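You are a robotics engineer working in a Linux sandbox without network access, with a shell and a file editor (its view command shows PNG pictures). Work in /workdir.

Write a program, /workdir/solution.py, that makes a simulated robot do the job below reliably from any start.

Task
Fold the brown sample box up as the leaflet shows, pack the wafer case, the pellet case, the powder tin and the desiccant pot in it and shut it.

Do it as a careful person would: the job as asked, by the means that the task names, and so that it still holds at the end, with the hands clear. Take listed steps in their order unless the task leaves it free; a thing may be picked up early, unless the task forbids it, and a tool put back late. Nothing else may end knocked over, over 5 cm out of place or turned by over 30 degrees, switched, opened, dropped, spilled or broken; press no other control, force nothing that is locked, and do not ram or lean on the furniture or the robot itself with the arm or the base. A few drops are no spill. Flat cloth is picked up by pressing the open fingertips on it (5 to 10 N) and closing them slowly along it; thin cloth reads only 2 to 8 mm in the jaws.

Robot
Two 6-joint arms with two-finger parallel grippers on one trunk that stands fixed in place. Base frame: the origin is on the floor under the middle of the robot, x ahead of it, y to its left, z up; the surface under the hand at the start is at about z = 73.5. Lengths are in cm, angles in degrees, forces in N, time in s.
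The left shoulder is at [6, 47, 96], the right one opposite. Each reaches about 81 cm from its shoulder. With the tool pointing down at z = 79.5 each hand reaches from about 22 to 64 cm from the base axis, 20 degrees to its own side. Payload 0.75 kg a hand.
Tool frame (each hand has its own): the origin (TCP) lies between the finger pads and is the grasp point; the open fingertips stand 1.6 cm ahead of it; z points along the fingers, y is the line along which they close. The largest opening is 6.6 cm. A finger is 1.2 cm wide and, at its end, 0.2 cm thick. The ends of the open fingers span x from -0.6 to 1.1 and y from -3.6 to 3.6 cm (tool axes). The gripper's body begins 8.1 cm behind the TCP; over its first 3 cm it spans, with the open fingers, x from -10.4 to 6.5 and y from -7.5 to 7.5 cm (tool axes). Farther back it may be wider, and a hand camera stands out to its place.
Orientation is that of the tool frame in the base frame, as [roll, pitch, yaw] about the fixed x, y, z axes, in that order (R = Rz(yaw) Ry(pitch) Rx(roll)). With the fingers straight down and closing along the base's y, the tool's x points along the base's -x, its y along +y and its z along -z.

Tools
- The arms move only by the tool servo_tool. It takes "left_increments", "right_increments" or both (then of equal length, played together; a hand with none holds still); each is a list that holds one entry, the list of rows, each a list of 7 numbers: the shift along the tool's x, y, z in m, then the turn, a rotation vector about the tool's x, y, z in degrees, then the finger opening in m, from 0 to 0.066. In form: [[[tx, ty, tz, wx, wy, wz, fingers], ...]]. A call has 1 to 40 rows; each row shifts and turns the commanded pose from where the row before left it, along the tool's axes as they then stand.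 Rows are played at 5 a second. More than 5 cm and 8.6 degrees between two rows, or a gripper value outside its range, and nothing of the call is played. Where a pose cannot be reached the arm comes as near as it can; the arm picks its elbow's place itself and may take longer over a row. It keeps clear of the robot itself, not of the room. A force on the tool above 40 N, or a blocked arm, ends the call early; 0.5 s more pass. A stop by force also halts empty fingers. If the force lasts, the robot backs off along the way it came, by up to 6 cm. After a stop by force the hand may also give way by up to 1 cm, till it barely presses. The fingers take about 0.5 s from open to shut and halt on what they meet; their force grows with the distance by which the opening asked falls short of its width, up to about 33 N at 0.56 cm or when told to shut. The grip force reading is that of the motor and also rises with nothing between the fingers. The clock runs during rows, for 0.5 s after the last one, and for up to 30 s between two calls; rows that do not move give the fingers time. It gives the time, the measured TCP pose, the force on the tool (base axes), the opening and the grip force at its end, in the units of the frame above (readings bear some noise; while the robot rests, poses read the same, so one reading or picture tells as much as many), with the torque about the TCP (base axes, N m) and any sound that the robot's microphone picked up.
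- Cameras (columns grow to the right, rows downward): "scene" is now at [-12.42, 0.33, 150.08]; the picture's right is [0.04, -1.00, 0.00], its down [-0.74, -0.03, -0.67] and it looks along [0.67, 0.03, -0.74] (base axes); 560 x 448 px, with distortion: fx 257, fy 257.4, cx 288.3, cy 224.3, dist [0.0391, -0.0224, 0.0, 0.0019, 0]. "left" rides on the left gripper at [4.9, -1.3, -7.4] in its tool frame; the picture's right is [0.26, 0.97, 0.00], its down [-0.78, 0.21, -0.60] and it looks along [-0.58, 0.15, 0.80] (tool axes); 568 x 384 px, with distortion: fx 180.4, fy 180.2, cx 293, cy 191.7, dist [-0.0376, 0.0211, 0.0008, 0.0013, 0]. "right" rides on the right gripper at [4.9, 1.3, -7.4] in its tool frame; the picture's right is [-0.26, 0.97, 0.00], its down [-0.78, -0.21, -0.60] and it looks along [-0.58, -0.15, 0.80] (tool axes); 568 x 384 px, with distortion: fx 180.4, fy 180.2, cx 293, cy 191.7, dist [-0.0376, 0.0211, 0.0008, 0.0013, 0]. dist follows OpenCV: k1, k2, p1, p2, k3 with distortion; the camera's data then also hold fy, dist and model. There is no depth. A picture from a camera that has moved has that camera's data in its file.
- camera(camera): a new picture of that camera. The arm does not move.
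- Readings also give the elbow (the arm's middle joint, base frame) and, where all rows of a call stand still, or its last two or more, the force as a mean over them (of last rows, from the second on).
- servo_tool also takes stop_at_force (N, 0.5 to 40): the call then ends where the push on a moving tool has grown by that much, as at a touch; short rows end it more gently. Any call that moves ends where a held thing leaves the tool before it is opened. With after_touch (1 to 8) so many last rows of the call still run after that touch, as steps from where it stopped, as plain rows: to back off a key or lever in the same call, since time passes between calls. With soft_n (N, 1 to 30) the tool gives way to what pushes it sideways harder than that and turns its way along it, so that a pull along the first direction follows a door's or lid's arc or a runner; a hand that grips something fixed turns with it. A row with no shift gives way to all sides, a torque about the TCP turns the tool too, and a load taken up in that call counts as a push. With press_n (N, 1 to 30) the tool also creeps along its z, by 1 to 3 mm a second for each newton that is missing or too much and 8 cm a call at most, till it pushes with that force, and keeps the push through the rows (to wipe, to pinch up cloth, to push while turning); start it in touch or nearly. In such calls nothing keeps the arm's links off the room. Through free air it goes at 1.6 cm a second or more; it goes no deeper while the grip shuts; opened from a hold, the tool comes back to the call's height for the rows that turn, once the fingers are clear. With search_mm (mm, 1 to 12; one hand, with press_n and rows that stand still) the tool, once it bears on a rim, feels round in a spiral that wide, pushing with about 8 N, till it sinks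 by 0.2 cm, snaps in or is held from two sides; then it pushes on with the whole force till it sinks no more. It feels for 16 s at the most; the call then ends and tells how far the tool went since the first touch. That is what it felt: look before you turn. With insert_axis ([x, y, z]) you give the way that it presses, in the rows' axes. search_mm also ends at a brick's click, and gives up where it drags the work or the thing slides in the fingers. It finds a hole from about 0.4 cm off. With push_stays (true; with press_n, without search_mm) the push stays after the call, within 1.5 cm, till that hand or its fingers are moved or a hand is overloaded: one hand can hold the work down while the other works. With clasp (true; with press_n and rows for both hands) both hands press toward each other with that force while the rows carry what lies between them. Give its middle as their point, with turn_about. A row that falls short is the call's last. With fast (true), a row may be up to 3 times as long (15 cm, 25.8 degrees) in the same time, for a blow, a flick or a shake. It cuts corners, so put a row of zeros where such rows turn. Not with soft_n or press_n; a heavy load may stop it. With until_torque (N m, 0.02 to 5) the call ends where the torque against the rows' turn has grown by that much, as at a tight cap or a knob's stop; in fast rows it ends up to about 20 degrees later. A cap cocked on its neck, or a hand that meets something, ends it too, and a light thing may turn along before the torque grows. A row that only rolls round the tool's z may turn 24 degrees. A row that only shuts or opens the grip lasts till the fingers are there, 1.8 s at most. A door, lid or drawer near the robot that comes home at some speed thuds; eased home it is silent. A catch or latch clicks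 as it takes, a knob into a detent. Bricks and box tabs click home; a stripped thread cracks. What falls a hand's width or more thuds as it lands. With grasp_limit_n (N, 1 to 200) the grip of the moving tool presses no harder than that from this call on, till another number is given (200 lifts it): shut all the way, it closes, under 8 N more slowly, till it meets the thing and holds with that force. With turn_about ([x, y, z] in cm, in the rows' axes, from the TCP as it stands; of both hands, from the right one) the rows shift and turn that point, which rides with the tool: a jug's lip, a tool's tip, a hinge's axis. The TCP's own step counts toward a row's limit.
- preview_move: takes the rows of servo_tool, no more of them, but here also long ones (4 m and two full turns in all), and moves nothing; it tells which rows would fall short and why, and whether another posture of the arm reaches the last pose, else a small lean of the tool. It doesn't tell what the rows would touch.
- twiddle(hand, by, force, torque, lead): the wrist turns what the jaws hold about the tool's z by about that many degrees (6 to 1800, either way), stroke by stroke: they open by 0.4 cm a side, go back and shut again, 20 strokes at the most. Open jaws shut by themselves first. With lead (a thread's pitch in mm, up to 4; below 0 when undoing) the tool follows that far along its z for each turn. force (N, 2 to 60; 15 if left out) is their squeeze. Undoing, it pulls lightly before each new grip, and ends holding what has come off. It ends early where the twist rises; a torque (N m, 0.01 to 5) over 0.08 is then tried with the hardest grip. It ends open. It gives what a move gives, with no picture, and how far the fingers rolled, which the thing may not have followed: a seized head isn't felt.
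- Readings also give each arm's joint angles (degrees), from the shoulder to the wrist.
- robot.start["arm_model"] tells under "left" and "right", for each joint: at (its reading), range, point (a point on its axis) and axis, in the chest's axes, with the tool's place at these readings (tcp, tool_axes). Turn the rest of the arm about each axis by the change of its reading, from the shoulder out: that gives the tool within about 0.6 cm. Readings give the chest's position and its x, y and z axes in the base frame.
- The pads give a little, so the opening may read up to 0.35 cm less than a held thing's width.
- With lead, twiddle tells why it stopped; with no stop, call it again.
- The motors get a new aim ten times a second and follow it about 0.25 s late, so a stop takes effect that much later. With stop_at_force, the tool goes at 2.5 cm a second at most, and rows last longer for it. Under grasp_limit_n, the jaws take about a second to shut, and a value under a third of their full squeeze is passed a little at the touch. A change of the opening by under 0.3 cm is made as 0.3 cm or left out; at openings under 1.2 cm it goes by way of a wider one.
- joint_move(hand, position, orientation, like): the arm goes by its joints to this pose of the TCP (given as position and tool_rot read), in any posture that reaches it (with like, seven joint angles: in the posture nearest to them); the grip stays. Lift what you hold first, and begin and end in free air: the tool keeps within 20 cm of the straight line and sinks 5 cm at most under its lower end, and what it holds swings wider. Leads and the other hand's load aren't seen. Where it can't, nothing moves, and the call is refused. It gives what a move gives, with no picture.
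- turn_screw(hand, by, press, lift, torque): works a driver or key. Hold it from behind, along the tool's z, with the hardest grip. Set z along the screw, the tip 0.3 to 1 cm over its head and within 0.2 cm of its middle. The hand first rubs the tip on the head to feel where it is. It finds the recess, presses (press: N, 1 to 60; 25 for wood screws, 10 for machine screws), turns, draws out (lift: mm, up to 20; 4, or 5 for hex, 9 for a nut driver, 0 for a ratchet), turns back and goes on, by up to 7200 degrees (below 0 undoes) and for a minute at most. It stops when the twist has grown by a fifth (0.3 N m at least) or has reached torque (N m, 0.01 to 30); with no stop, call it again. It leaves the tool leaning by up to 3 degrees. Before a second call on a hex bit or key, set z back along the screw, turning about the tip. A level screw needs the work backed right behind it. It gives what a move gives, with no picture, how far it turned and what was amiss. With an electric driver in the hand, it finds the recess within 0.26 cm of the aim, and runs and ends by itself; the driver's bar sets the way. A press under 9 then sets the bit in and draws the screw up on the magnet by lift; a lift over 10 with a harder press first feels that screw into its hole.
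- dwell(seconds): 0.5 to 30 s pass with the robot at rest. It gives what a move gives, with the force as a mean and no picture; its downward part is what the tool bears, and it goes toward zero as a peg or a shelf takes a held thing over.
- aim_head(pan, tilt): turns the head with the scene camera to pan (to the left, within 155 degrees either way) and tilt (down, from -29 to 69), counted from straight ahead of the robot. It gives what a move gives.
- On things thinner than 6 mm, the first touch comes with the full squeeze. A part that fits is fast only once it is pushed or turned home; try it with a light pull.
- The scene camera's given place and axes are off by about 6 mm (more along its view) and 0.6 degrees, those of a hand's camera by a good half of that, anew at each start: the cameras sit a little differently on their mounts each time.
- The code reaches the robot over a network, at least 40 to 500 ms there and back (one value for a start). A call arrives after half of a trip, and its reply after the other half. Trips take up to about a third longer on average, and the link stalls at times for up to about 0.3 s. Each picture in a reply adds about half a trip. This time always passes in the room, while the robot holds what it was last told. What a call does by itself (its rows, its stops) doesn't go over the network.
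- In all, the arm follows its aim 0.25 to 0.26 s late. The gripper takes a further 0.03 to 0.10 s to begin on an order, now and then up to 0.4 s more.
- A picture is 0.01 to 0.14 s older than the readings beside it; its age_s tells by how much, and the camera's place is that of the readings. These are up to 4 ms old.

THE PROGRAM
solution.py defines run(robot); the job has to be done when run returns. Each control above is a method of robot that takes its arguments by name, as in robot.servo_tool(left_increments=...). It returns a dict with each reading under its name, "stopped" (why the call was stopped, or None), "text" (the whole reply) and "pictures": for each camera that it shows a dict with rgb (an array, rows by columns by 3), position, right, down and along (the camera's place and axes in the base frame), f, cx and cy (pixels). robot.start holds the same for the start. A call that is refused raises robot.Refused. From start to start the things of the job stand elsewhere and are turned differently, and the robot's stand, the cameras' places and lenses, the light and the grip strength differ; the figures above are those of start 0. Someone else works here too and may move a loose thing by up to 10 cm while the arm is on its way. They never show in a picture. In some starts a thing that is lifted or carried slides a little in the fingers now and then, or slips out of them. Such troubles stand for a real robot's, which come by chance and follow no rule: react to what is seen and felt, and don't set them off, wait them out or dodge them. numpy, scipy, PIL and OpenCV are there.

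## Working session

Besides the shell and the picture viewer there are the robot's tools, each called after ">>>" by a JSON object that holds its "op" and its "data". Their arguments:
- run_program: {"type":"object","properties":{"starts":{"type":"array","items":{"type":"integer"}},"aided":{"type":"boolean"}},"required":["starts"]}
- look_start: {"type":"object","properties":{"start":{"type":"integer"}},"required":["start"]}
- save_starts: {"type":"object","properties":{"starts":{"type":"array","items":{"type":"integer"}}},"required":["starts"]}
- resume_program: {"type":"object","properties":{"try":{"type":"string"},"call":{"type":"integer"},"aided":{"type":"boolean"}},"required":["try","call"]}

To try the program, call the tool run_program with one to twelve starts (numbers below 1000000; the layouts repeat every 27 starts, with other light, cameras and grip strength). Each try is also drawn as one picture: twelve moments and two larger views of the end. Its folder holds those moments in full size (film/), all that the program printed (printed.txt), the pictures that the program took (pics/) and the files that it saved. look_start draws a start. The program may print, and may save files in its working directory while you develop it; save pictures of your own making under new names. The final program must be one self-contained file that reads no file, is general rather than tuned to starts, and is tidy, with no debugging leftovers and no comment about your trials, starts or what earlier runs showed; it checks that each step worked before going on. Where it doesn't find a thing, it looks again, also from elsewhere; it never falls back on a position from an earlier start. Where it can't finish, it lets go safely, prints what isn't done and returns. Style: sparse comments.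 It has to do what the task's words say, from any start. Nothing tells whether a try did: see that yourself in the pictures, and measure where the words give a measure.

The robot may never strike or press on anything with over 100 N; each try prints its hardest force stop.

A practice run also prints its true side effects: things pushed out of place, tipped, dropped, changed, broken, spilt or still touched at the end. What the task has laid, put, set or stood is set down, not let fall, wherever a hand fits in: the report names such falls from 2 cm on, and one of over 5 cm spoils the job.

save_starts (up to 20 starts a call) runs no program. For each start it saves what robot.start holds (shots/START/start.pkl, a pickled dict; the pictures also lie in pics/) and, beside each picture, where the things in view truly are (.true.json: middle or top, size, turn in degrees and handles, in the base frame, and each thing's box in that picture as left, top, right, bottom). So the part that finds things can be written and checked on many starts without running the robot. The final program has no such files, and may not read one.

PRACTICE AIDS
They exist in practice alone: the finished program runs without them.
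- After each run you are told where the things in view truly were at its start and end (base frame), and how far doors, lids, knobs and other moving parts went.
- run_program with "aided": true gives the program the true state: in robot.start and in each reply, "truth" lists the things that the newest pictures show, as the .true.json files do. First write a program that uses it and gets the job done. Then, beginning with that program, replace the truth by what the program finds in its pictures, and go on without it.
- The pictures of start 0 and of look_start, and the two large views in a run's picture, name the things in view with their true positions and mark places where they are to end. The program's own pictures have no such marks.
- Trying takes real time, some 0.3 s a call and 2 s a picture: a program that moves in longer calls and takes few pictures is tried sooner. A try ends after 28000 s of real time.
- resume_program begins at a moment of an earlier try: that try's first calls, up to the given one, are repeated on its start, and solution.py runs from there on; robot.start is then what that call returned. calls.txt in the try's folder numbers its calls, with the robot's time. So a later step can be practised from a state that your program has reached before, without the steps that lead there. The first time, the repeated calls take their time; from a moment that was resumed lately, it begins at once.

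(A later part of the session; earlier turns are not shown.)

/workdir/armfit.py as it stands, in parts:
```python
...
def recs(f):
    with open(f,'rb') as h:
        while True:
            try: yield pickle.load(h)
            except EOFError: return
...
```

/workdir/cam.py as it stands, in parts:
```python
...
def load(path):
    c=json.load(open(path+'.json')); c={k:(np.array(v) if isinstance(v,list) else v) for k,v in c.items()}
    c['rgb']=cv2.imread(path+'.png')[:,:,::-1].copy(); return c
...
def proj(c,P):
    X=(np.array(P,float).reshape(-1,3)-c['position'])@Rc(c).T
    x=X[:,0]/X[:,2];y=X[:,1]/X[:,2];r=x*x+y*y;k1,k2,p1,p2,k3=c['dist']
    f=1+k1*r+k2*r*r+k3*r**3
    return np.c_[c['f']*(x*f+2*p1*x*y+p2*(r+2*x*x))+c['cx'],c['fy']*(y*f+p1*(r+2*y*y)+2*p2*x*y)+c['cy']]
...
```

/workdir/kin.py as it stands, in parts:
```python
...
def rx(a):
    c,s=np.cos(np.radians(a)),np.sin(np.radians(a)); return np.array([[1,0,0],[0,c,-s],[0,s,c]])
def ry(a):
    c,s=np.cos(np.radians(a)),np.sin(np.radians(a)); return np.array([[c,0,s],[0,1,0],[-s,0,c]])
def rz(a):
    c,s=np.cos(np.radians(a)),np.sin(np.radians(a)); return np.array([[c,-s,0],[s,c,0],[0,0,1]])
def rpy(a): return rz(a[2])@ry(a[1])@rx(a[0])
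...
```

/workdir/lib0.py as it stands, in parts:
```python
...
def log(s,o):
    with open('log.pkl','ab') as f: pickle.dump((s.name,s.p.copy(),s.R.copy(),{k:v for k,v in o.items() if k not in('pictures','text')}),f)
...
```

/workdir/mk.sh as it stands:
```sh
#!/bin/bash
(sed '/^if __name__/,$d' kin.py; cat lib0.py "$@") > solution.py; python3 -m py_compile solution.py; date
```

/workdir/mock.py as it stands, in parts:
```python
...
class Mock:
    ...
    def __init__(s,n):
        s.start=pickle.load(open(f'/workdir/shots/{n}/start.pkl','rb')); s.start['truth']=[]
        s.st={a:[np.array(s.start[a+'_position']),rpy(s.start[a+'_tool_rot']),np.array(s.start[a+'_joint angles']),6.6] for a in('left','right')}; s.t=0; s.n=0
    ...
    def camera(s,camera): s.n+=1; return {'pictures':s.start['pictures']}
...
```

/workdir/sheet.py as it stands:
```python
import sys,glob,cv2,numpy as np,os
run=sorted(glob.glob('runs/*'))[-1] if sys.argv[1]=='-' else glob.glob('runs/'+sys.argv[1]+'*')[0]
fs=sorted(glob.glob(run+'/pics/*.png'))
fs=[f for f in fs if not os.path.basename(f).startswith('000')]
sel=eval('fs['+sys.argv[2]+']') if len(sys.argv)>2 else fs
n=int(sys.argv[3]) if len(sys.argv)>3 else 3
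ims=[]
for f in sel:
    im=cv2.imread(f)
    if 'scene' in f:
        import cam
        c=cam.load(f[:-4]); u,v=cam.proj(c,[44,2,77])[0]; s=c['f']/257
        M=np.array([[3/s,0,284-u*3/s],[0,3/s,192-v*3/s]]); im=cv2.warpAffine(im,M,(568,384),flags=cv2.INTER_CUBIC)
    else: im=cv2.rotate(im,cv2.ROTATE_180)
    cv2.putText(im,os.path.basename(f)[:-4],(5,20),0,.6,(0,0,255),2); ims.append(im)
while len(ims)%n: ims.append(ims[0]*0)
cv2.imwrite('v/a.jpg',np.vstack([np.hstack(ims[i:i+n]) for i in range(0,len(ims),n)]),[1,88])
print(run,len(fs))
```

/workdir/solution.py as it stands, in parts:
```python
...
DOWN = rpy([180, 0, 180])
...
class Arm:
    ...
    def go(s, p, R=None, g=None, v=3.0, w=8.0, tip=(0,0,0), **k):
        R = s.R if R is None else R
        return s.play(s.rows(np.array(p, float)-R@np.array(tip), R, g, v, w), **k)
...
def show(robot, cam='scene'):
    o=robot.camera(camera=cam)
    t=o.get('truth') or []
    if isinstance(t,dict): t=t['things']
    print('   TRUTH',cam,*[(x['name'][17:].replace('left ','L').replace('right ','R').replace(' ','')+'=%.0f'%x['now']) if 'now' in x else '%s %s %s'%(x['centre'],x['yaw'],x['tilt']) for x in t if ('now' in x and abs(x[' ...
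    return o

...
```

View /workdir/v/a.jpg

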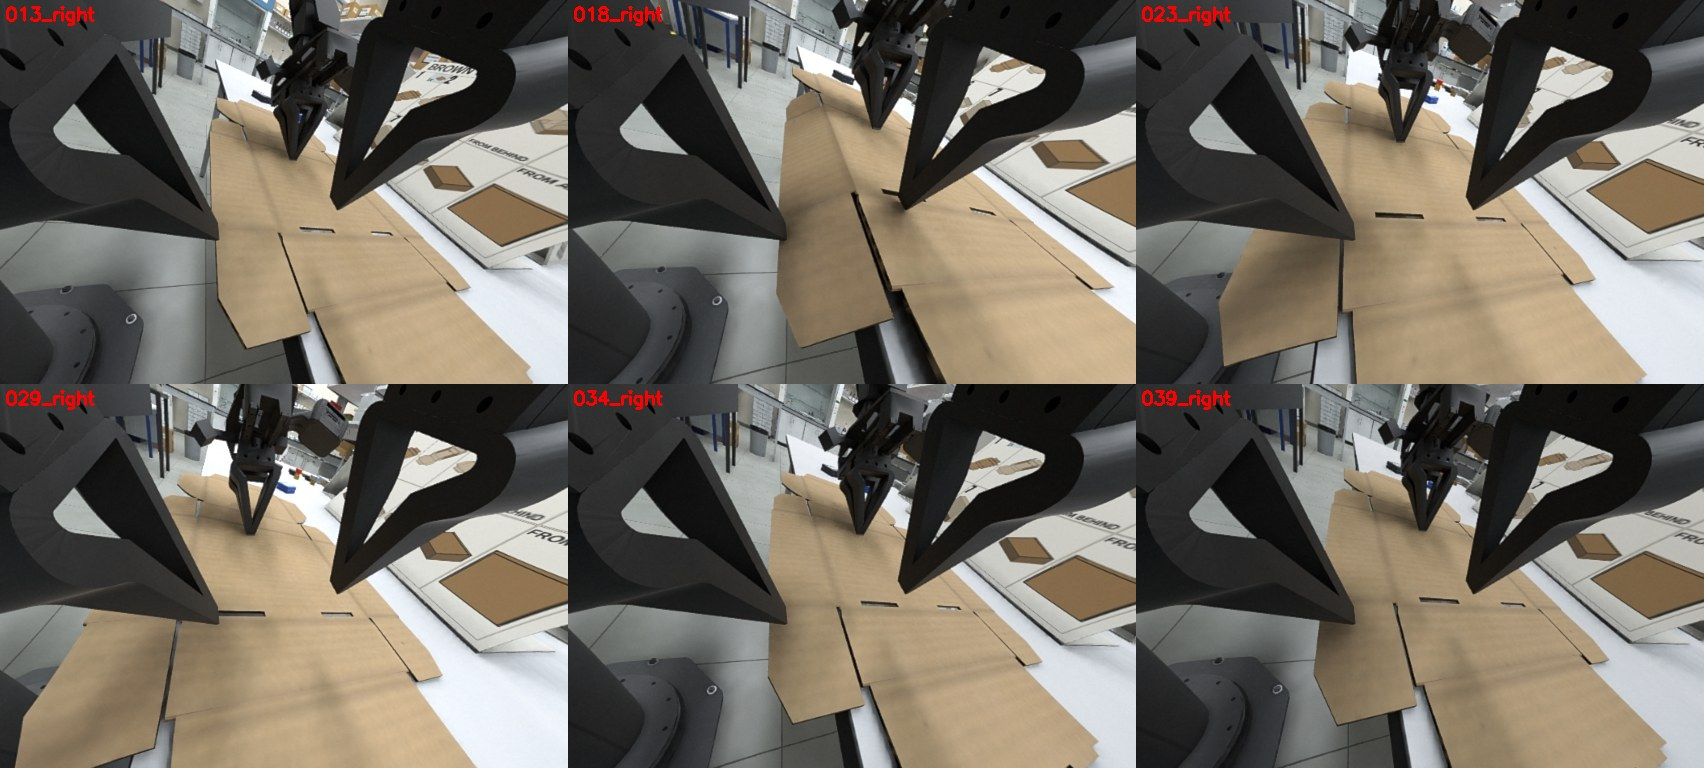

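```bash
cd /workdir
cat > exp5.py <<'E'
def run(robot):
    L, R = Arm(robot, 'left'), Arm(robot, 'right')
    b=[t for t in robot.start['truth'] if t['name']=='brown sample box'][0]['centre']
    L.go([32,45,100],DOWN); R.go([32,-45,100],DOWN); show(robot)
    for A,s in ((L,1),(R,-1)):
        P=[([40,22,84],20,0,0),([45,12,80],0,0,-30),([38,6,86],25,-10,-20),([36,4,79],-15,-20,-40),([42,2,79],-10,-30,-90),([36,0,82],10,-30,-120),
           ([48,14,84],0,20,-100),([50,8,80],-25,-25,-60),([36,10,80],-25,10,30),([34,16,88],10,10,20),([44,18,78],0,0,-70),([40,22,84],20,0,0)]
        for p,a,c,y in P:
            Q=ry(a)@rx(s*c)@rz(s*y)@DOWN
            A.go([p[0],s*p[1],p[2]+1],Q)
            robot.camera(camera=A.name)
        A.go([32,45*s,100],DOWN)
E
./mk.sh exp5.py; sed -i "s/s.start\['truth'\]=\[\]/s.start['truth']=__import__('json').load(open(f'\/workdir\/shots\/{n}\/pics\/000_scene.true.json'))['things']/" mock.py; python3 mock.py 23 | grep -E "LIMIT|END" | head -5
```

```text
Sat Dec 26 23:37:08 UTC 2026
END 64.40000000000002 53
```

>>> {"op": "run_program", "data": {"starts": [23,5,10], "aided": true}}

```text
start 23: the program ran to its end; ended at 67 s after 53 calls; force stops 0; side effects: none; picture: runs/011_start23/film.png
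truly, at the start (base frame, cm): brown sample box middle [45.5, -1.0, 73.6], turned 0.0 degrees; wafer case middle [44.1, 40.0, 74.4], turned 31.0 degrees; brown sample box inside top [45.5, -0.8, 73.8], turned 0.0 degrees; pellet case middle [54.7, 34.2, 74.4], turned 41.0 degrees; powder tin middle [68.0, -25.0, 74.5], turned -76.0 degrees; desiccant pot middle [51.2, -26.5, 74.5], turned 132.0 degrees; brown sample box left front ear middle [35.0, -11.3, 73.6], turned to -0.0 degrees (shut 90.0, open 0.0); brown sample box left side middle [35.0, -1.1, 73.6], turned to -0.0 degrees (shut 90.0, open 0.0); brown sample box left lid wing middle [35.9, 18.9, 73.6], turned to 0.0 degrees (shut 90.0, open 0.0); brown sample box front wall middle [45.6, -11.1, 73.6], turned to -0.0 degrees (shut 90.0, open 0.0); brown sample box wall top middle [45.6, -13.8, 73.6], turned to -0.0 degrees (shut 90.0, open 0.0); brown sample box lid middle [45.4, 18.6, 73.6], turned to 0.0 degrees (shut 90.0, open 0.0); brown sample box inner wall middle [45.6, -16.5, 73.6], turned to 0.0 degrees (shut 90.0, open 0.0); brown sample box left back ear middle [34.9, 9.0, 73.6], turned to 0.0 degrees (shut 90.0, open 0.0); brown sample box lid flap middle [45.4, 27.7, 73.6], turned to 0.0 degrees (shut 90.0, open 0.0); brown sample box back wall middle [45.5, 9.1, 73.6], turned to -0.0 degrees (shut 90.0, open 0.0)
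truly, at the end (base frame, cm): brown sample box middle [45.5, -1.0, 73.6], turned 0.0 degrees; wafer case middle [44.1, 40.0, 74.4], turned 31.0 degrees; brown sample box inside top [45.5, -0.8, 73.8], turned 0.0 degrees; pellet case middle [54.7, 34.2, 74.4], turned 41.0 degrees; powder tin middle [68.0, -25.0, 74.5], turned -76.0 degrees; desiccant pot middle [51.2, -26.5, 74.5], turned 132.0 degrees; brown sample box lid flap middle [45.4, 27.7, 73.6], turned to 0.0 degrees (shut 90.0, open 0.0); brown sample box left lid wing middle [35.9, 18.9, 73.6], turned to 0.0 degrees (shut 90.0, open 0.0); brown sample box lid middle [45.4, 18.6, 73.6], turned to 0.0 degrees (shut 90.0, open 0.0); brown sample box inner wall middle [45.6, -16.5, 73.6], turned to 0.0 degrees (shut 90.0, open 0.0); brown sample box left front ear middle [35.0, -11.3, 73.6], turned to -0.0 degrees (shut 90.0, open 0.0); brown sample box wall top middle [45.6, -13.8, 73.6], turned to -0.0 degrees (shut 90.0, open 0.0); brown sample box right lid wing middle [55.0, 19.0, 73.6], turned to 0.0 degrees (shut 90.0, open 0.0); brown sample box left back ear middle [34.9, 9.0, 73.6], turned to 0.0 degrees (shut 90.0, open 0.0); brown sample box front wall middle [45.6, -11.1, 73.6], turned to -0.0 degrees (shut 90.0, open 0.0)
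truly, parts that move: brown sample box left front ear turns from 90 (shut) to 0 (open) degrees: -0 at the start, -0 to -0 on the way, -0 at the end; brown sample box left side turns from 90 (shut) to 0 (open) degrees: -0 at the start, -0 to -0 on the way, -0 at the end; brown sample box left lid wing turns from 90 (shut) to 0 (open) degrees: 0 at the start, 0 to 0 on the way, 0 at the end; brown sample box front wall turns from 90 (shut) to 0 (open) degrees: -0 at the start, -0 to -0 on the way, -0 at the end; brown sample box wall top turns from 90 (shut) to 0 (open) degrees: -0 at the start, -0 to -0 on the way, -0 at the end; brown sample box lid turns from 90 (shut) to 0 (open) degrees: 0 at the start, 0 to 0 on the way, 0 at the end; brown sample box inner wall turns from 90 (shut) to 0 (open) degrees: 0 at the start, 0 to 0 on the way, 0 at the end; brown sample box left back ear turns from 90 (shut) to 0 (open) degrees: 0 at the start, 0 to 0 on the way, 0 at the end
 -1.3] T [0.01, -0.2, 0.0] gap 6.6 m 30  
20.1 l cmd [48. 14. 85.] err [ 0.03 -0.13  0.1 ] [-0.6  0.2 -0.1] F [-9.7  8.   0.5] T [-0.13, -0.03, 0.01] gap 6.6 m 14  
22.6 l cmd [50.  8. 81.] err [-0.15  0.18 -1.24] [ 1.2  1.2 -0.4] F [ 7.3 -5.7 -5.1] T [0.08, 0.02, -0.08] gap 6.6 m 31  
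26.0 l cmd [36. 10. 81.] err [0.23 0.22 0.08] [ 0.2 -0.1 -0.3] F [-2.8  6.   0.9] T [-0.12, -0.05, -0.14] gap 6.6 m 35  
27.8 l cmd [34. 16. 89.] err [-0.    0.25 -0.92] [ 0.9  0.5 -0.2] F [ 0.3 -0.9 -4. ] T [0.0, -0.11, -0.02] gap 6.6 m 43  
31.0 l cmd [44. 18. 79.] err [-0.08  0.09  0.22] [-0.1  0.2 -0.2] F [-5.5  3.9  1.8] T [0.13, 0.08, -0.03] gap 6.6 m 32  
33.8 l cmd [40. 22. 85.] err [ 0.04 -0.07 -0.76] [ 0.3  0.4 -0.3] F [ 7.8 -4.9 -3.3] T [-0.01, -0.17, 0.0] gap 6.6 m 37  
36.6 l cmd [ 32.  45. 100.] err [ 0.17 -0.23 -0.12] [-0.8  0.2  0.1] F [ 5.3 -0.2 -0.3] T [-0.04, -0.15, 0.02] gap 6.6 m 48  
39.2 r cmd [ 40. -22.  85.] err [-0.2   0.    0.24] [ 0.7 -0.1  0.3] F [-6.4 -4.4  1. ] T [-0.01, -0.12, -0.02] gap 6.6 m 37  
41.0 r cmd [ 45. -12.  81.] err [-0.38  0.    0.17] [ 0.   0.6 -0.1] F [-6.5 -5.   1.7] T [-0.07, 0.13, -0.02] gap 6.6 m 26  
42.6 r cmd [38. -6. 87.] err [ 0.13 -0.22  0.11] [ 0.  -0.2 -0. ] F [-8.3 -7.3  0.3] T [0.0, -0.18, -0.05] gap 6.6 m 23  
44.8 r cmd [36. -4. 80.] err [-0.1  -0.18 -0.84] [-0.9  1.  -0.3] F [ 5.1  7.1 -3.7] T [-0.07, 0.09, -0.03] gap 6.6 m 37  
47.0 r cmd [42. -2. 80.] err [-0.2  -0.04  0.25] [ 0.2  0.2 -0. ] F [-5.8 -4.8  1.7] T [0.05, -0.18, -0.03] gap 6.6 m 29  
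48.6 r cmd [36. -0. 83.] err [ 0.   -0.22 -0.46] [-0.5  0.1 -0.2] F [-3.2 -3.  -0.2] T [0.03, -0.17, 0.0] gap 6.6 m 30  
50.8 r cmd [ 48. -14.  85.] err [-0.25  0.21  0.06] [0.7 0.3 0. ] F [-8.4 -8.7 -0.5] T [0.11, 0.0, 0.0] gap 6.6 m 14  
53.1 r cmd [50. -8. 81.] err [-0.3  -0.02 -1.2 ] [-1.   1.1  0.2] F [ 7.6  5.4 -3.6] T [-0.09, 0.0, 0.03] gap 6.6 m 31  
56.3 r cmd [ 36. -10.  81.] err [ 0.05 -0.23 -0.2 ] [-0.3  0.3  0.3] F [-2.2 -3.4 -0.3] T [0.12, -0.08, 0.11] gap 6.6 m 35  
58.2 r cmd [ 34. -16.  89.] err [-0.23 -0.11 -0.8 ] [-0.8  0.7  0. ] F [ 0.7  0.5 -4.1] T [0.07, -0.19, 0.04] gap 6.6 m 43  
61.4 r cmd [ 44. -18.  79.] err [-0.28  0.13  0.16] [0.3 0.4 0. ] F [-5.2 -4.   0.6] T [-0.09, 0.06, 0.03] gap 6.6 m 32  
64.3 r cmd [ 40. -22.  85.] err [-0.1   0.18 -0.74] [0.2 0.6 0.5] F [ 7.7  5.  -3.2] T [0.04, -0.2, 0.0] gap 6.6 m 37  
67.1 r cmd [ 32. -45. 100.] err [ 0.19  0.17 -0.32] [ 1.2  0.7 -0.1] F [ 6.1  0.2 -0.2] T [0.06, -0.16, -0.01] gap 6.6 m 48

start 5: the program ran to its end; ended at 64 s after 53 calls; force stops 0; side effects: none; picture: runs/011_start5/film.png
truly, at the start (base frame, cm): brown sample box middle [46.3, 3.4, 73.6], turned 3.0 degrees; wafer case middle [40.8, 45.2, 74.4], turned -163.0 degrees; brown sample box inside top [46.3, 3.6, 73.8], turned 3.0 degrees; pellet case middle [55.6, 37.8, 74.4], turned 36.0 degrees; powder tin middle [46.0, -20.0, 74.5], turned -151.0 degrees; desiccant pot middle [34.8, -15.5, 74.5], turned 0.0 degrees; brown sample box left front ear middle [36.3, -7.3, 73.6], turned to -0.0 degrees (shut 90.0, open 0.0); brown sample box left side middle [35.8, 2.9, 73.6], turned to -0.0 degrees (shut 90.0, open 0.0); brown sample box front wall middle [46.8, -6.7, 73.6], turned to -0.0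 degrees (shut 90.0, open 0.0); brown sample box wall top middle [46.9, -9.4, 73.6], turned to -0.0 degrees (shut 90.0, open 0.0); brown sample box inner wall middle [47.0, -12.1, 73.6], turned to 0.0 degrees (shut 90.0, open 0.0); brown sample box left back ear middle [35.4, 12.9, 73.6], turned to 0.0 degrees (shut 90.0, open 0.0); brown sample box back wall middle [45.9, 13.5, 73.6], turned to -0.0 degrees (shut 90.0, open 0.0); brown sample box right front ear middle [57.3, -6.4, 73.6], turned to -0.0 degrees (shut 90.0, open 0.0); brown sample box left lid wing middle [35.9, 22.9, 73.6], turned to 0.0 degrees (shut 90.0, open 0.0); brown sample box right side middle [56.9, 3.9, 73.6], turned to -0.0 degrees (shut 90.0, open 0.0)
truly, at the end (base frame, cm): brown sample box middle [46.3, 3.4, 73.6], turned 3.0 degrees; wafer case middle [40.8, 45.2, 74.4], turned -163.0 degrees; brown sample box inside top [46.3, 3.6, 73.8], turned 3.0 degrees; pellet case middle [55.6, 37.8, 74.4], turned 36.0 degrees; powder tin middle [46.0, -20.0, 74.5], turned -151.0 degrees; desiccant pot middle [34.8, -15.5, 74.5], turned 0.0 degrees; brown sample box lid flap middle [45.1, 32.1, 73.6], turned to 0.0 degrees (shut 90.0, open 0.0); brown sample box left lid wing middle [35.9, 22.9, 73.6], turned to 0.0 degrees (shut 90.0, open 0.0); brown sample box lid middle [45.5, 23.0, 73.6], turned to 0.0 degrees (shut 90.0, open 0.0); brown sample box right lid wing middle [55.0, 23.7, 73.6], turned to 0.0 degrees (shut 90.0, open 0.0); brown sample box left back ear middle [35.4, 12.9, 73.6], turned to 0.0 degrees (shut 90.0, open 0.0); brown sample box back wall middle [45.9, 13.5, 73.6], turned to -0.0 degrees (shut 90.0, open 0.0); brown sample box inner wall middle [47.0, -12.1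, 73.6], turned to 0.0 degrees (shut 90.0, open 0.0)
truly, parts that move: brown sample box left front ear turns from 90 (shut) to 0 (open) degrees: -0 at the start, -0 to -0 on the way, -0 at the end; brown sample box left side turns from 90 (shut) to 0 (open) degrees: -0 at the start, -0 to -0 on the way, -0 at the end; brown sample box front wall turns from 90 (shut) to 0 (open) degrees: -0 at the start, -0 to -0 on the way, -0 at the end; brown sample box wall top turns from 90 (shut) to 0 (open) degrees: -0 at the start, -0 to -0 on the way, -0 at the end; brown sample box inner wall turns from 90 (shut) to 0 (open) degrees: 0 at the start, 0 to 0 on the way, 0 at the end; brown sample box left back ear turns from 90 (shut) to 0 (open) degrees: 0 at the start, 0 to 0 on the way, 0 at the end; brown sample box back wall turns from 90 (shut) to 0 (open) degrees: -0 at the start, -0 to -0 on the way, -0 at the end; brown sample box right front ear turns from 90 (shut) to 0 (open) degrees: -0 at the start, -0 to -0 on the way, -0 at the end
.01, -0.19, 0.03] gap 6.6 m 30  
19.4 l cmd [48. 14. 85.] err [ 0.07 -0.12  0.15] [-0.1  0.2 -0. ] F [-10.2   9.1   0.4] T [-0.21, -0.03, -0.04] gap 6.6 m 14  
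21.7 l cmd [50.  8. 81.] err [-0.05  0.32 -1.45] [ 1.3  1.1 -0.1] F [ 7.5 -6.4 -5.4] T [0.09, 0.08, -0.07] gap 6.6 m 31  
24.8 l cmd [36. 10. 81.] err [ 0.08  0.19 -0.07] [ 0.5 -0.3 -0.3] F [-2.1  5.2  1. ] T [-0.13, -0.1, -0.14] gap 6.6 m 35  
26.5 l cmd [34. 16. 89.] err [-0.08  0.15 -1.15] [1.3 0.6 0.1] F [ 0.9 -0.7 -3.2] T [-0.05, -0.2, -0.02] gap 6.6 m 43  
29.8 l cmd [44. 18. 79.] err [-0.22 -0.    0.16] [ 0.4  0.3 -0.1] F [-3.6  3.3  2.3] T [0.15, 0.12, -0.02] gap 6.6 m 32  
32.5 l cmd [40. 22. 85.] err [ 0.18  0.   -0.93] [ 0.4  0.9 -0.3] F [ 7.3 -4.8 -3.3] T [-0.04, -0.21, 0.02] gap 6.6 m 37  
35.2 l cmd [ 32.  45. 100.] err [ 0.25 -0.39  0.01] [-0.5  0.1  0.1] F [ 5.  -1.1 -0.1] T [-0.09, -0.22, 0.03] gap 6.6 m 48  
37.8 r cmd [ 40. -22.  85.] err [-0.3   0.15  0.07] [ 0.7 -0.3  0.3] F [-6.5 -4.7  0.7] T [0.01, -0.15, 0.03] gap 6.6 m 37  
39.5 r cmd [ 45. -12.  81.] err [-0.25  0.09  0.24] [ 0.2  0.6 -0. ] F [-7.  -5.6 -0.1] T [-0.08, 0.14, -0.04] gap 6.6 m 26  
41.0 r cmd [38. -6. 87.] err [ 0.07 -0.03  0.3 ] [ 0.  -0.5  0.3] F [-7.8 -7.5  0.3] T [0.03, -0.17, -0.06] gap 6.6 m 23  
43.1 r cmd [36. -4. 80.] err [-0.15 -0.23 -0.83] [-0.8  1.  -0.1] F [ 6.5  7.6 -4.6] T [-0.09, 0.08, -0.02] gap 6.6 m 37  
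45.2 r cmd [42. -2. 80.] err [-0.24 -0.05  0.46] [ 0.2 -0.2  0.3] F [-6.  -5.2  1.4] T [0.04, -0.17, -0.02] gap 6.6 m 29  
46.8 r cmd [36.  0. 83.] err [-0.25 -0.21 -0.32] [-0.3  0.4 -0.2] F [-4.2 -3.3 -1.4] T [0.05, -0.11, -0.11] gap 6.6 m 30  
48.9 r cmd [ 48. -14.  85.] err [-0.38  0.08  0.2 ] [0.9 0.4 0.3] F [-9.6 -9.2 -0.2] T [0.1, -0.07, 0.01] gap 6.6 m 14  
51.2 r cmd [50. -8. 81.] err [-0.34  0.11 -1.13] [-0.6  1.2  0.6] F [ 8.3  7.2 -4.9] T [-0.06, 0.02, 0.03] gap 6.6 m 31  
54.3 r cmd [ 36. -10.  81.] err [-0.03 -0.    0.18] [ 0.1 -0.2  0.5] F [-2.6 -5.5  0.3] T [0.12, -0.06, 0.14] gap 6.6 m 35  
56.0 r cmd [ 34. -16.  89.] err [-0.24 -0.05 -0.92] [-0.6  0.6  0.1] F [ 0.5  0.9 -3.8] T [0.02, -0.12, -0.01] gap 6.6 m 43  
59.1 r cmd [ 44. -18.  79.] err [-0.2  -0.09  0.19] [0.4 0.3 0.2] F [-5.3 -5.   1.6] T [-0.11, 0.08, 0.02] gap 6.6 m 32  
61.8 r cmd [ 40. -22.  85.] err [ 0.18  0.24 -0.75] [0.3 0.6 0.5] F [ 8.9  5.8 -3.1] T [0.09, -0.16, 0.05] gap 6.6 m 37  
64.5 r cmd [ 32. -45. 100.] err [ 0.22  0.16 -0.31] [ 1.2  0.4 -0.1] F [ 6.3 -0.6  0. ] T [0.1, -0.17, 0.0] gap 6.6 m 48

start 10: the program ran to its end; ended at 82 s after 53 calls; force stops 0; side effects: none; picture: runs/011_start10/film.png
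truly, at the start (base frame, cm): brown sample box middle [48.3, -6.6, 73.6], turned 1.0 degrees; wafer case middle [42.9, 32.0, 74.4], turned -160.0 degrees; brown sample box inside top [48.3, -6.5, 73.8], turned 1.0 degrees; pellet case middle [57.0, 41.1, 74.4], turned -23.0 degrees; powder tin middle [52.6, -29.8, 74.5], turned -125.0 degrees; desiccant pot middle [44.6, -43.2, 74.5], turned -157.0 degrees; brown sample box left side middle [37.7, -6.9, 73.6], turned to -0.0 degrees (shut 90.0, open 0.0); brown sample box left front ear middle [38.0, -17.1, 73.6], turned to -0.0 degrees (shut 90.0, open 0.0); brown sample box left lid wing middle [38.3, 13.1, 73.6], turned to 0.0 degrees (shut 90.0, open 0.0); brown sample box left back ear middle [37.5, 3.1, 73.6], turned to 0.0 degrees (shut 90.0, open 0.0); brown sample box front wall middle [48.5, -16.7, 73.6], turned to -0.0 degrees (shut 90.0, open 0.0); brown sample box lid middle [47.8, 13.0, 73.6], turned to 0.0 degrees (shut 90.0, open 0.0); brown sample box wall top middle [48.6, -19.5, 73.6], turned to -0.0 degrees (shut 90.0, open 0.0); brown sample box back wall middle [48.1, 3.4, 73.6], turned to -0.0 degrees (shut 90.0, open 0.0); brown sample box inner wall middle [48.7, -22.2, 73.6], turned to 0.0 degrees (shut 90.0, open 0.0); brown sample box lid flap middle [47.6, 22.1, 73.6], turned to 0.0 degrees (shut 90.0, open 0.0)
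truly, at the end (base frame, cm): brown sample box middle [48.3, -6.6, 73.6], turned 1.0 degrees; wafer case middle [42.9, 32.0, 74.4], turned -160.0 degrees; brown sample box inside top [48.3, -6.5, 73.8], turned 1.0 degrees; pellet case middle [57.0, 41.1, 74.4], turned -23.0 degrees; powder tin middle [52.6, -29.8, 74.5], turned -125.0 degrees; desiccant pot middle [44.6, -43.2, 74.5], turned -157.0 degrees; brown sample box lid flap middle [47.6, 22.1, 73.6], turned to 0.0 degrees (shut 90.0, open 0.0); brown sample box inner wall middle [48.7, -22.2, 73.6], turned to 0.0 degrees (shut 90.0, open 0.0); brown sample box left front ear middle [38.0, -17.1, 73.6], turned to -0.0 degrees (shut 90.0, open 0.0); brown sample box wall top middle [48.6, -19.5, 73.6], turned to -0.0 degrees (shut 90.0, open 0.0); column lid middle [56.1, 64.5, 74.5], turned 180.0 degrees; relief valve middle [63.0, 56.5, 75.5], turned 180.0 degrees; brown sample box left lid wing middle [38.3, 13.1, 73.6], turned to 0.0 degrees (shut 90.0, open 0.0); brown sample box front wall middle [48.5, -16.7, 73.6], turned to -0.0 degrees (shut 90.0, open 0.0); brown sample box lid middle [47.8, 13.0, 73.6], turned to 0.0 degrees (shut 90.0, open 0.0)
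truly, parts that move: brown sample box left side turns from 90 (shut) to 0 (open) degrees: -0 at the start, -0 to -0 on the way, -0 at the end; brown sample box left front ear turns from 90 (shut) to 0 (open) degrees: -0 at the start, -0 to -0 on the way, -0 at the end; brown sample box left lid wing turns from 90 (shut) to 0 (open) degrees: 0 at the start, 0 to 0 on the way, 0 at the end; brown sample box left back ear turns from 90 (shut) to 0 (open) degrees: 0 at the start, 0 to 0 on the way, 0 at the end; brown sample box front wall turns from 90 (shut) to 0 (open) degrees: -0 at the start, -0 to -0 on the way, -0 at the end; brown sample box lid turns from 90 (shut) to 0 (open) degrees: 0 at the start, 0 to 0 on the way, 0 at the end; brown sample box wall top turns from 90 (shut) to 0 (open) degrees: -0 at the start, -0 to -0 on the way, -0 at the end; brown sample box back wall turns from 90 (shut) to 0 (open) degrees: -0 at the start, -0 to -0 on the way, -0 at the end
2] T [0.01, -0.19, 0.01] gap 6.6 m 30  
24.6 l cmd [48. 14. 85.] err [-0.12 -0.06  0.19] [-0.6  0.4 -0.1] F [-9.7  9.9  0.6] T [-0.22, -0.11, -0.04] gap 6.6 m 14  
27.5 l cmd [50.  8. 81.] err [-0.18  0.19 -1.08] [0.8 1.3 0.2] F [ 7.4 -7.1 -4.9] T [0.11, 0.12, -0.08] gap 6.6 m 31  
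31.3 l cmd [36. 10. 81.] err [0.07 0.21 0.13] [ 0.3 -0.1 -0.5] F [-2.   5.4  0.4] T [-0.14, -0.08, -0.15] gap 6.6 m 35  
33.6 l cmd [34. 16. 89.] err [-0.15  0.18 -0.83] [0.8 0.5 0.2] F [ 0.4 -0.1 -5.1] T [-0.07, -0.13, 0.0] gap 6.6 m 43  
37.4 l cmd [44. 18. 79.] err [-0.3   0.03  0.34] [0.1 0.4 0.2] F [-5.1  3.2  2. ] T [0.18, 0.13, -0.02] gap 6.6 m 32  
40.8 l cmd [40. 22. 85.] err [ 0.01 -0.12 -0.66] [ 0.1  0.8 -0.3] F [ 6.5 -4.  -3.6] T [-0.01, -0.22, 0.01] gap 6.6 m 37  
44.1 l cmd [ 32.  45. 100.] err [ 0.11 -0.12 -0.15] [-1.   0.2  0.1] F [ 6.2 -0.1  1.2] T [-0.03, -0.09, 0.01] gap 6.6 m 48  
46.9 r cmd [ 40. -22.  85.] err [-0.16 -0.01  0.12] [ 0.4 -0.1  0.2] F [-6.4 -4.3  0.5] T [0.01, -0.17, 0.01] gap 6.6 m 37  
49.2 r cmd [ 45. -12.  81.] err [-0.4  -0.05  0.1 ] [-0.1  0.6 -0.1] F [-7.1 -5.9  1.4] T [-0.1, 0.14, -0.05] gap 6.6 m 26  
51.3 r cmd [38. -6. 87.] err [ 0.08 -0.13  0.19] [-0.2 -0.1  0.2] F [-8.  -8.2  0.4] T [0.05, -0.14, -0.01] gap 6.6 m 23  
54.1 r cmd [36. -4. 80.] err [-0.06 -0.08 -0.76] [-1.   1.  -0.1] F [ 5.7  7.8 -3.5] T [-0.07, 0.11, -0.02] gap 6.6 m 37  
56.9 r cmd [42. -2. 80.] err [-0.11 -0.13  0.17] [ 0.1  0.1 -0.1] F [-6.  -6.1  2.4] T [0.0, -0.17, -0.05] gap 6.6 m 29  
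58.9 r cmd [36.  0. 83.] err [-0.15 -0.25 -0.54] [-0.8  0.5 -0.2] F [-3.1 -3.9 -0.8] T [0.03, -0.16, -0.04] gap 6.6 m 30  
61.9 r cmd [ 48. -14.  85.] err [-0.2   0.21  0.  ] [ 0.6  0.5 -0.1] F [ -9.7 -10.1  -0.4] T [0.11, 0.0, 0.02] gap 6.6 m 14  
64.8 r cmd [50. -8. 81.] err [-0.16 -0.05 -1.12] [-0.9  1.2  0.4] F [ 7.7  6.1 -5.2] T [-0.04, 0.08, 0.01] gap 6.6 m 31  
68.5 r cmd [ 36. -10.  81.] err [ 0.05 -0.16  0.1 ] [-0.2  0.2  0.3] F [-3.3 -6.9  0.4] T [0.11, -0.07, 0.09] gap 6.6 m 35  
70.8 r cmd [ 34. -16.  89.] err [-0.11 -0.24 -0.88] [-0.9  0.6  0.3] F [ 0.1  0.  -4.3] T [0.04, -0.15, 0.05] gap 6.6 m 43  
74.7 r cmd [ 44. -18.  79.] err [-0.25  0.06  0.23] [-0.2  0.5 -0.1] F [-6.4 -4.5  1.8] T [-0.17, 0.17, 0.02] gap 6.6 m 32  
78.1 r cmd [ 40. -22.  85.] err [ 0.09  0.16 -0.69] [-0.   0.7  0.4] F [ 8.3  4.9 -3.9] T [0.02, -0.18, 0.02] gap 6.6 m 37  
81.5 r cmd [ 32. -45. 100.] err [ 0.28  0.14 -0.19] [1.  0.2 0.1] F [6.  0.9 1.8] T [0.09, -0.13, -0.02] gap 6.6 m 48
```

```bash
cd /workdir; ls runs; grep -l reach runs/01[123]*/printed.txt
```

```text
003_start0
004_start0
005_start23
006_start23
007_start23
008_start23
009_start23
010_start23
011_start10
011_start23
011_start5
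```

```bash
cd /workdir; cat > fit0.py <<'E'
import numpy as np, cv2, glob, pickle, json
from scipy.spatial.transform import Rotation as Rot
from scipy.optimize import least_squares
from scipy.ndimage import map_coordinates
from cam import *
from kin import rz
np.set_printoptions(precision=2,suppress=True,linewidth=200)
HALF=[(0,-17.7),(3.0,-17.7),(3.1,-18.0),(6.2,-18.0),(6.3,-17.7),(7.8,-17.7),(7.9,-13.15),(12.0,-13.15),(12.9,-11.2),(12.9,-7.35),(13,-7.35),(13,7.35),(12.9,7.35),(12.9,10.7),(12.0,12.6),(7.7,12.6),(9.3,13.6),(10.8,15.2),(11.9,17.5),(11.9,24.4),(7.7,26.0),(7.3,26.75),(6.2,30.7),(0,30.7)]
OUT=np.array(HALF+[(-u,v) for u,v in HALF[::-1]][1:])
def samples(poly,step=.4):
    P=[];N=[]
    for a,b in zip(poly[:-1],poly[1:]):
        L=np.linalg.norm(b-a)
        if L<1: continue
        t=(b-a)/L
        for s in np.arange(.3,L-.25,step): P.append(a+t*s);N.append([t[1],-t[0]])
    return np.array(P),np.array(N)
def brown(rgb):
    f=cv2.GaussianBlur(rgb.astype(np.float32),(0,0),.8); return (f[...,0]-f[...,2])/(f.sum(2)+60), f.mean(2)
def moved(c,x):
    d=dict(c); R=Rot.from_rotvec(x[3:]).as_matrix(); d['position']=c['position']+x[:3]
    for k in('right','down','along'): d[k]=R@c[k]
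    return d
def fit(c,b,yaw):
    P,N=samples(OUT); Q=rz(yaw); W=np.c_[P,np.full(len(P),.25)]@Q.T+[b[0],b[1],73.5]; W2=W+np.c_[N,0*P[:,0]]@Q.T*.1; W3=W+np.c_[-N[:,1],N[:,0],0*P[:,0]]@Q.T*.1
    B,V=brown(c['rgb']); x=np.zeros(6)
    for rad in (30,25,18,12,8,5,3,3):
        d=moved(c,x); p=proj(d,W); t=proj(d,W3)-p; n=np.c_[t[:,1],-t[:,0]]; n/=np.linalg.norm(n,axis=1)[:,None]; n*=np.sign(((proj(d,W2)-p)*n).sum(1))[:,None]
        ok=((W-d['position'])@d['along']>3)&(p[:,0]>3)&(p[:,0]<B.shape[1]-4)&(p[:,1]>3)&(p[:,1]<B.shape[0]-4)
        s=np.arange(-rad-3,rad+3.1,.5); g=p[:,None]+n[:,None]*s[None,:,None]
        b_=map_coordinates(B,[g[...,1],g[...,0]],order=1,mode='nearest'); v=map_coordinates(V,[g[...,1],g[...,0]],order=1,mode='nearest')
        e=(b_[:,4:-8]-b_[:,8:-4])*(v[:,12:]>90)*(v[:,:-12]>80); k=e.argmax(1); ok&=e.max(1)>.04
        tgt=p+n*s[6:-6][k][:,None]
        f=lambda x:np.r_[((proj(moved(c,x),W[ok])-tgt[ok])*n[ok]).sum(1),x[:3]*.5,x[3:]*10]
        r=least_squares(f,x,loss='cauchy',f_scale=max(.7,rad/6)); x=r.x
    return x,ok.sum(),np.median(np.abs(r.fun)),P[ok],r.fun[:-6]
if __name__=='__main__':
  from armfit import recs
  out=[]
  for s in (23,5,10):
    T=json.load(open(f'shots/{s}/pics/000_scene.true.json'))['things'][0]
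    rs=[r for r in recs(f'runs/011_start{s}/log.pkl')][2:]; rs=rs[:12]+rs[13:25]
    fs=[f[:-4] for f in sorted(glob.glob(f'runs/011_start{s}/pics/*.png')) if '000_' not in f and 'scene' not in f]
    acc=[]
    for f,(n,p,R,o) in zip(fs,rs):
        c=load(f); x,cnt,med,_,_=fit(c,T['centre'],T['yaw'])
        from kin import rpy
        Rm=rpy(o[n+'_tool_rot']); tip=np.array(o[n+'_position'])+Rm[:,2]*1.6
        tt=c['position']+x[:3]+Rot.from_rotvec(x[3:]).apply(tip-c['position'])
        print(s,n[0],p,'tip err',tt-tip,'rot',np.degrees(x[3:]),'tool',np.degrees(Rm.T@x[3:]),cnt,round(med,2))
        out.append((s,f,n,o,x,p,R))
  pickle.dump(out,open('calib.pkl','wb'))
E
python3 fit0.py
```

```text
23 l [40. 22. 85.] tip err [-0.38 -0.31 -0.36] rot [ 0.15 -2.45 -1.09] tool [-0.52 -2.45  0.98] 152 0.04
23 l [45. 12. 81.] tip err [-0.05 -0.79 -0.26] rot [-0.2  -1.79 -0.94] tool [-0.72 -1.65  0.94] 113 0.01
23 l [38.  6. 87.] tip err [-0.49 -0.53 -0.6 ] rot [-0.56 -2.82 -0.41] tool [-0.6  -2.63  1.06] 184 0.48
23 l [36.  4. 80.] tip err [-0.46 -1.08 -0.04] rot [-0.95 -2.09 -1.54] tool [-0.01 -2.03  1.87] 135 0.04
23 l [42.  2. 80.] tip err [-0.28 -0.14 -0.06] rot [-0.81 -2.92 -1.17] tool [-2.04 -1.    2.32] 120 0.02
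23 l [36.  0. 83.] tip err [-0.36 -0.21 -0.43] rot [-0.93 -2.87 -0.45] tool [-2.34  0.37  1.91] 110 0.05
23 l [48. 14. 85.] tip err [-0.06 -0.88 -0.23] rot [ 0.19 -1.92 -1.45] tool [-2.22  0.59  0.72] 202 0.48
23 l [50.  8. 81.] tip err [-0.32 -1.01  0.45] rot [ 0.61 -1.92 -0.3 ] tool [-1.56 -0.36  1.26] 106 0.19
23 l [36. 10. 81.] tip err [-0.83 -1.08 -0.18] rot [-1.3  -0.81 -2.59] tool [2.53 0.16 1.62] 146 0.02
23 l [34. 16. 89.] tip err [-0.37 -0.65 -0.43] rot [-0.41 -2.49 -0.94] tool [ 1.11 -2.4   0.51] 164 0.47
23 l [44. 18. 79.] tip err [-0.07 -0.75 -0.19] rot [-0.06 -2.41 -1.39] tool [-2.25 -0.87  1.39] 173 0.04
23 l [40. 22. 85.] tip err [-0.32 -0.36 -0.32] rot [ 0.24 -2.4  -1.14] tool [-0.63 -2.41  0.96] 144 0.19
23 r [ 40. -22.  85.] tip err [-0.51 -0.38  0.78] rot [-1.58  4.38  0.65] tool [ 1.67  4.39 -0.03] 104 0.46
23 r [ 45. -12.  81.] tip err [-0.15 -1.01  0.08] rot [-2.32  5.22  0.21] tool [-0.59  5.68 -0.19] 107 0.01
23 r [38. -6. 87.] tip err [-0.23 -1.07  0.42] rot [-1.29  3.61  2.21] tool [ 0.67  4.29 -0.81] 187 0.46
23 r [36. -4. 80.] tip err [ 0.34 -1.16 -0.95] rot [-3.13  3.84  0.1 ] tool [-0.2   4.94  0.44] 173 0.43
23 r [42. -2. 80.] tip err [-0.05 -1.34 -0.71] rot [-0.77  5.15  2.81] tool [-5.91  0.28  0.08] 169 0.05
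23 r [36. -0. 83.] tip err [-0.01 -1.6   0.07] rot [-0.63  5.06  3.57] tool [-5.9  -1.94 -0.47] 145 0.41
23 r [ 48. -14.  85.] tip err [-0.15 -1.24  0.56] rot [-3.35  5.46 -0.72] tool [-5.9   2.36 -1.1 ] 162 0.5
23 r [50. -8. 81.] tip err [ 0.18 -0.51 -1.24] rot [-1.67  5.48  1.03] tool [-4.39  3.74  0.78] 115 0.12
23 r [ 36. -10.  81.] tip err [ 1.1  -1.63  0.  ] rot [-4.67  1.7  -2.33] tool [ 5.38 -1.1  -0.14] 87 0.01
23 r [ 34. -16.  89.] tip err [-0.07 -0.77  0.32] rot [-3.87  3.76 -0.2 ] tool [4.87 2.33 0.19] 82 0.1
23 r [ 44. -18.  79.] tip err [-0.34 -1.1  -0.02] rot [-1.9   5.43 -0.23] tool [-4.45  3.64  0.27] 200 0.08
23 r [ 40. -22.  85.] tip err [-0.41 -0.36  0.76] rot [-1.95  4.24  0.83] tool [ 2.08  4.26 -0.09] 105 0.41
5 l [40. 22. 85.] tip err [-0.34 -0.05 -0.09] rot [ 2.24 -2.13  3.23] tool [-1.03 -2.12 -3.8 ] 165 0.42
5 l [45. 12. 81.] tip err [ 0.26  0.21 -0.36] rot [ 0.09 -2.32  2.82] tool [-1.19 -1.98 -2.82] 91 0.02
5 l [38.  6. 87.] tip err [-0.33  0.11 -0.72] rot [ 1.79 -2.46  3.66] tool [-1.17 -2.87 -3.62] 196 0.49
5 l [36.  4. 80.] tip err [ 0.1  -0.3  -0.34] rot [-1.05 -1.36  2.63] tool [-1.13 -1.91 -2.22] 142 0.07
5 l [42.  2. 80.] tip err [ 0.24  0.32 -0.11] rot [-0.83 -0.48  2.92] tool [-1.91 -0.31 -2.39] 110 0.03
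5 l [36.  0. 83.] tip err [ 0.32  0.36 -0.18] rot [0.09 0.04 2.88] tool [-1.39  0.29 -2.51] 101 0.05
5 l [48. 14. 85.] tip err [ 0.55 -0.45 -0.01] rot [ 0.56 -2.32  2.88] tool [-1.09  0.76 -3.5 ] 196 0.48
5 l [50.  8. 81.] tip err [ 0.51 -0.15 -0.11] rot [-1.33 -0.68  2.45] tool [-1.41 -1.06 -2.27] 98 0.11
5 l [36. 10. 81.] tip err [-0.43 -0.71  0.03] rot [-1.17 -1.23  2.73] tool [ 0.24 -0.64 -3.14] 165 0.21
5 l [34. 16. 89.] tip err [-0.3  -0.34  0.  ] rot [ 1.29 -2.4   3.27] tool [-0.04 -1.8  -3.85] 189 0.44
5 l [44. 18. 79.] tip err [ 0.18 -0.25 -0.02] rot [ 0.4  -2.02  3.07] tool [-2.01 -0.31 -3.09] 178 0.5
5 l [40. 22. 85.] tip err [-0.32 -0.02 -0.12] rot [ 2.27 -2.09  3.17] tool [-1.   -2.05 -3.79] 158 0.43
5 r [ 40. -22.  85.] tip err [0.04 0.27 0.09] rot [-4.84 -0.69  2.28] tool [ 5.33 -0.64 -0.52] 46 0.15
5 r [ 45. -12.  81.] tip err [ 0.16  0.35 -0.11] rot [-3.87 -0.23  2.31] tool [ 3.48  1.76 -2.27] 113 0.03
5 r [38. -6. 87.] tip err [-0.19  0.15 -0.79] rot [-3.63 -1.61  2.73] tool [ 4.66  0.21 -1.23] 187 0.46
5 r [36. -4. 80.] tip err [-0.3   0.69 -0.55] rot [-2.64 -0.69  2.82] tool [ 1.15  1.57 -3.41] 185 0.47
5 r [42. -2. 80.] tip err [-0.8  -0.47 -0.76] rot [-2.22  0.24  4.26] tool [-2.52  1.42 -3.84] 186 0.18
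5 r [36.  0. 83.] tip err [-0.95 -0.96 -0.69] rot [-2.42 -0.2   4.3 ] tool [-3.05  1.89 -3.4 ] 157 0.45
5 r [ 48. -14.  85.] tip err [-0.23  0.04  0.46] rot [-4.76 -1.12  1.04] tool [ 0.51  4.94 -0.59] 143 0.45
5 r [50. -8. 81.] tip err [-0.05  5.96  2.56] rot [-18.95  16.23 -17.43] tool [ 2.05 26.69 14.47] 82 0.55
5 r [ 36. -10.  81.] tip err [1.04 0.65 0.39] rot [-3.01 -2.19  2.17] tool [ 0.23 -3.23 -2.83] 92 0.01
5 r [ 34. -16.  89.] tip err [ 0.84 -0.12  0.58] rot [-2.98  0.47  1.37] tool [ 3.1  -0.8  -0.87] 39 0.16
5 r [ 44. -18.  79.] tip err [-0.13  0.15 -0.32] rot [-3.39 -0.04  2.63] tool [ 1.17  3.19 -2.61] 208 0.02
5 r [ 40. -22.  85.] tip err [0.1  0.26 0.14] rot [-4.99 -0.32  2.33] tool [ 5.5  -0.27 -0.43] 46 0.34
10 l [40. 22. 85.] tip err [-0.11 -0.8   0.28] rot [-0.97 -1.96 -0.69] tool [ 0.67 -1.96  1.  ] 145 0.46
10 l [45. 12. 81.] tip err [-0.31 -0.92  0.23] rot [-1.39 -1.99 -1.14] tool [ 0.22 -2.41  1.17] 185 0.43
10 l [38.  6. 87.] tip err [-0.38 -0.92  0.03] rot [-1.57 -2.59 -0.24] tool [ 0.43 -2.71  1.3 ] 221 0.41
10 l [36.  4. 80.] tip err [-0.4  -0.95  0.32] rot [-1.71 -2.15 -0.6 ] tool [ 0.11 -2.67  0.87] 159 0.05
10 l [42.  2. 80.] tip err [-0.07 -0.39  0.28] rot [-0.75 -3.16  0.27] tool [-2.93 -0.69  1.25] 147 0.04
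10 l [36.  0. 83.] tip err [0.1  0.37 0.11] rot [-1.79 -2.7   0.34] tool [-2.95 -0.4   1.31] 118 0.08
10 l [48. 14. 85.] tip err [-0.14 -0.68  0.15] rot [-1.43 -1.52 -2.1 ] tool [-2.35 -1.02  1.49] 248 0.47
10 l [50.  8. 81.] tip err [-0.13 -0.57  0.65] rot [-0.51 -2.48  0.22] tool [-1.92 -1.54  0.65] 134 0.12
10 l [36. 10. 81.] tip err [-0.78 -1.37  0.02] rot [-1.65  0.52 -2.06] tool [1.91 1.44 1.24] 147 0.03
10 l [34. 16. 89.] tip err [-0.35 -1.05  0.16] rot [-2.16 -1.15 -1.01] tool [ 2.3  -0.63  1.15] 142 0.43
10 l [44. 18. 79.] tip err [-0.16 -0.55  0.27] rot [-1.29 -2.14 -1.07] tool [-1.57 -1.95  1.08] 212 0.3
10 l [40. 22. 85.] tip err [-0.09 -0.78  0.27] rot [-1.08 -1.93 -0.7 ] tool [ 0.75 -1.94  1.03] 142 0.1
10 r [ 40. -22.  85.] tip err [-0.42  0.64  0.05] rot [-1.77 -2.24  1.18] tool [ 2.08 -2.23 -0.52] 142 0.06
10 r [ 45. -12.  81.] tip err [-0.44  0.37 -0.14] rot [-0.47 -2.76  1.43] tool [ 1.8  -2.16 -1.42] 159 0.44
10 r [38. -6. 87.] tip err [-0.6   0.07 -0.82] rot [ 0.02 -3.76  0.62] tool [ 1.47 -3.31 -1.2 ] 200 0.45
10 r [36. -4. 80.] tip err [-0.52  0.39 -0.16] rot [ 0.09 -2.85  1.89] tool [ 0.94 -1.96 -2.64] 158 0.07
10 r [42. -2. 80.] tip err [-0.32 -0.56 -0.08] rot [-0.31 -2.75  1.32] tool [ 1.7   0.07 -2.55] 164 0.45
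10 r [36.  0. 83.] tip err [-0.17 -0.68 -0.07] rot [-0.53 -2.7   1.28] tool [ 1.18  1.54 -2.34] 122 0.47
10 r [ 48. -14.  85.] tip err [-0.34  0.49  0.17] rot [-0.84 -2.71  1.9 ] tool [ 2.99  1.4  -0.89] 237 0.49
10 r [50. -8. 81.] tip err [-0.08  0.04 -0.11] rot [-0.2  -2.64  1.86] tool [ 1.19 -1.3  -2.71] 127 0.04
10 r [ 36. -10.  81.] tip err [-0.4   0.9  -0.32] rot [-0.26 -1.71  2.08] tool [-1.57 -1.45 -1.67] 142 0.34
10 r [ 34. -16.  89.] tip err [-0.28  1.05  0.14] rot [-0.59 -1.67  1.13] tool [ 0.12 -1.99 -0.67] 134 0.04
10 r [ 44. -18.  79.] tip err [-0.32  0.31  0.16] rot [-0.67 -2.14  1.43] tool [ 2.25 -0.1  -1.42] 221 0.47
10 r [ 40. -22.  85.] tip err [-0.45  0.65 -0.03] rot [-1.79 -2.39  1.15] tool [ 2.1  -2.38 -0.43] 140 0.05
```

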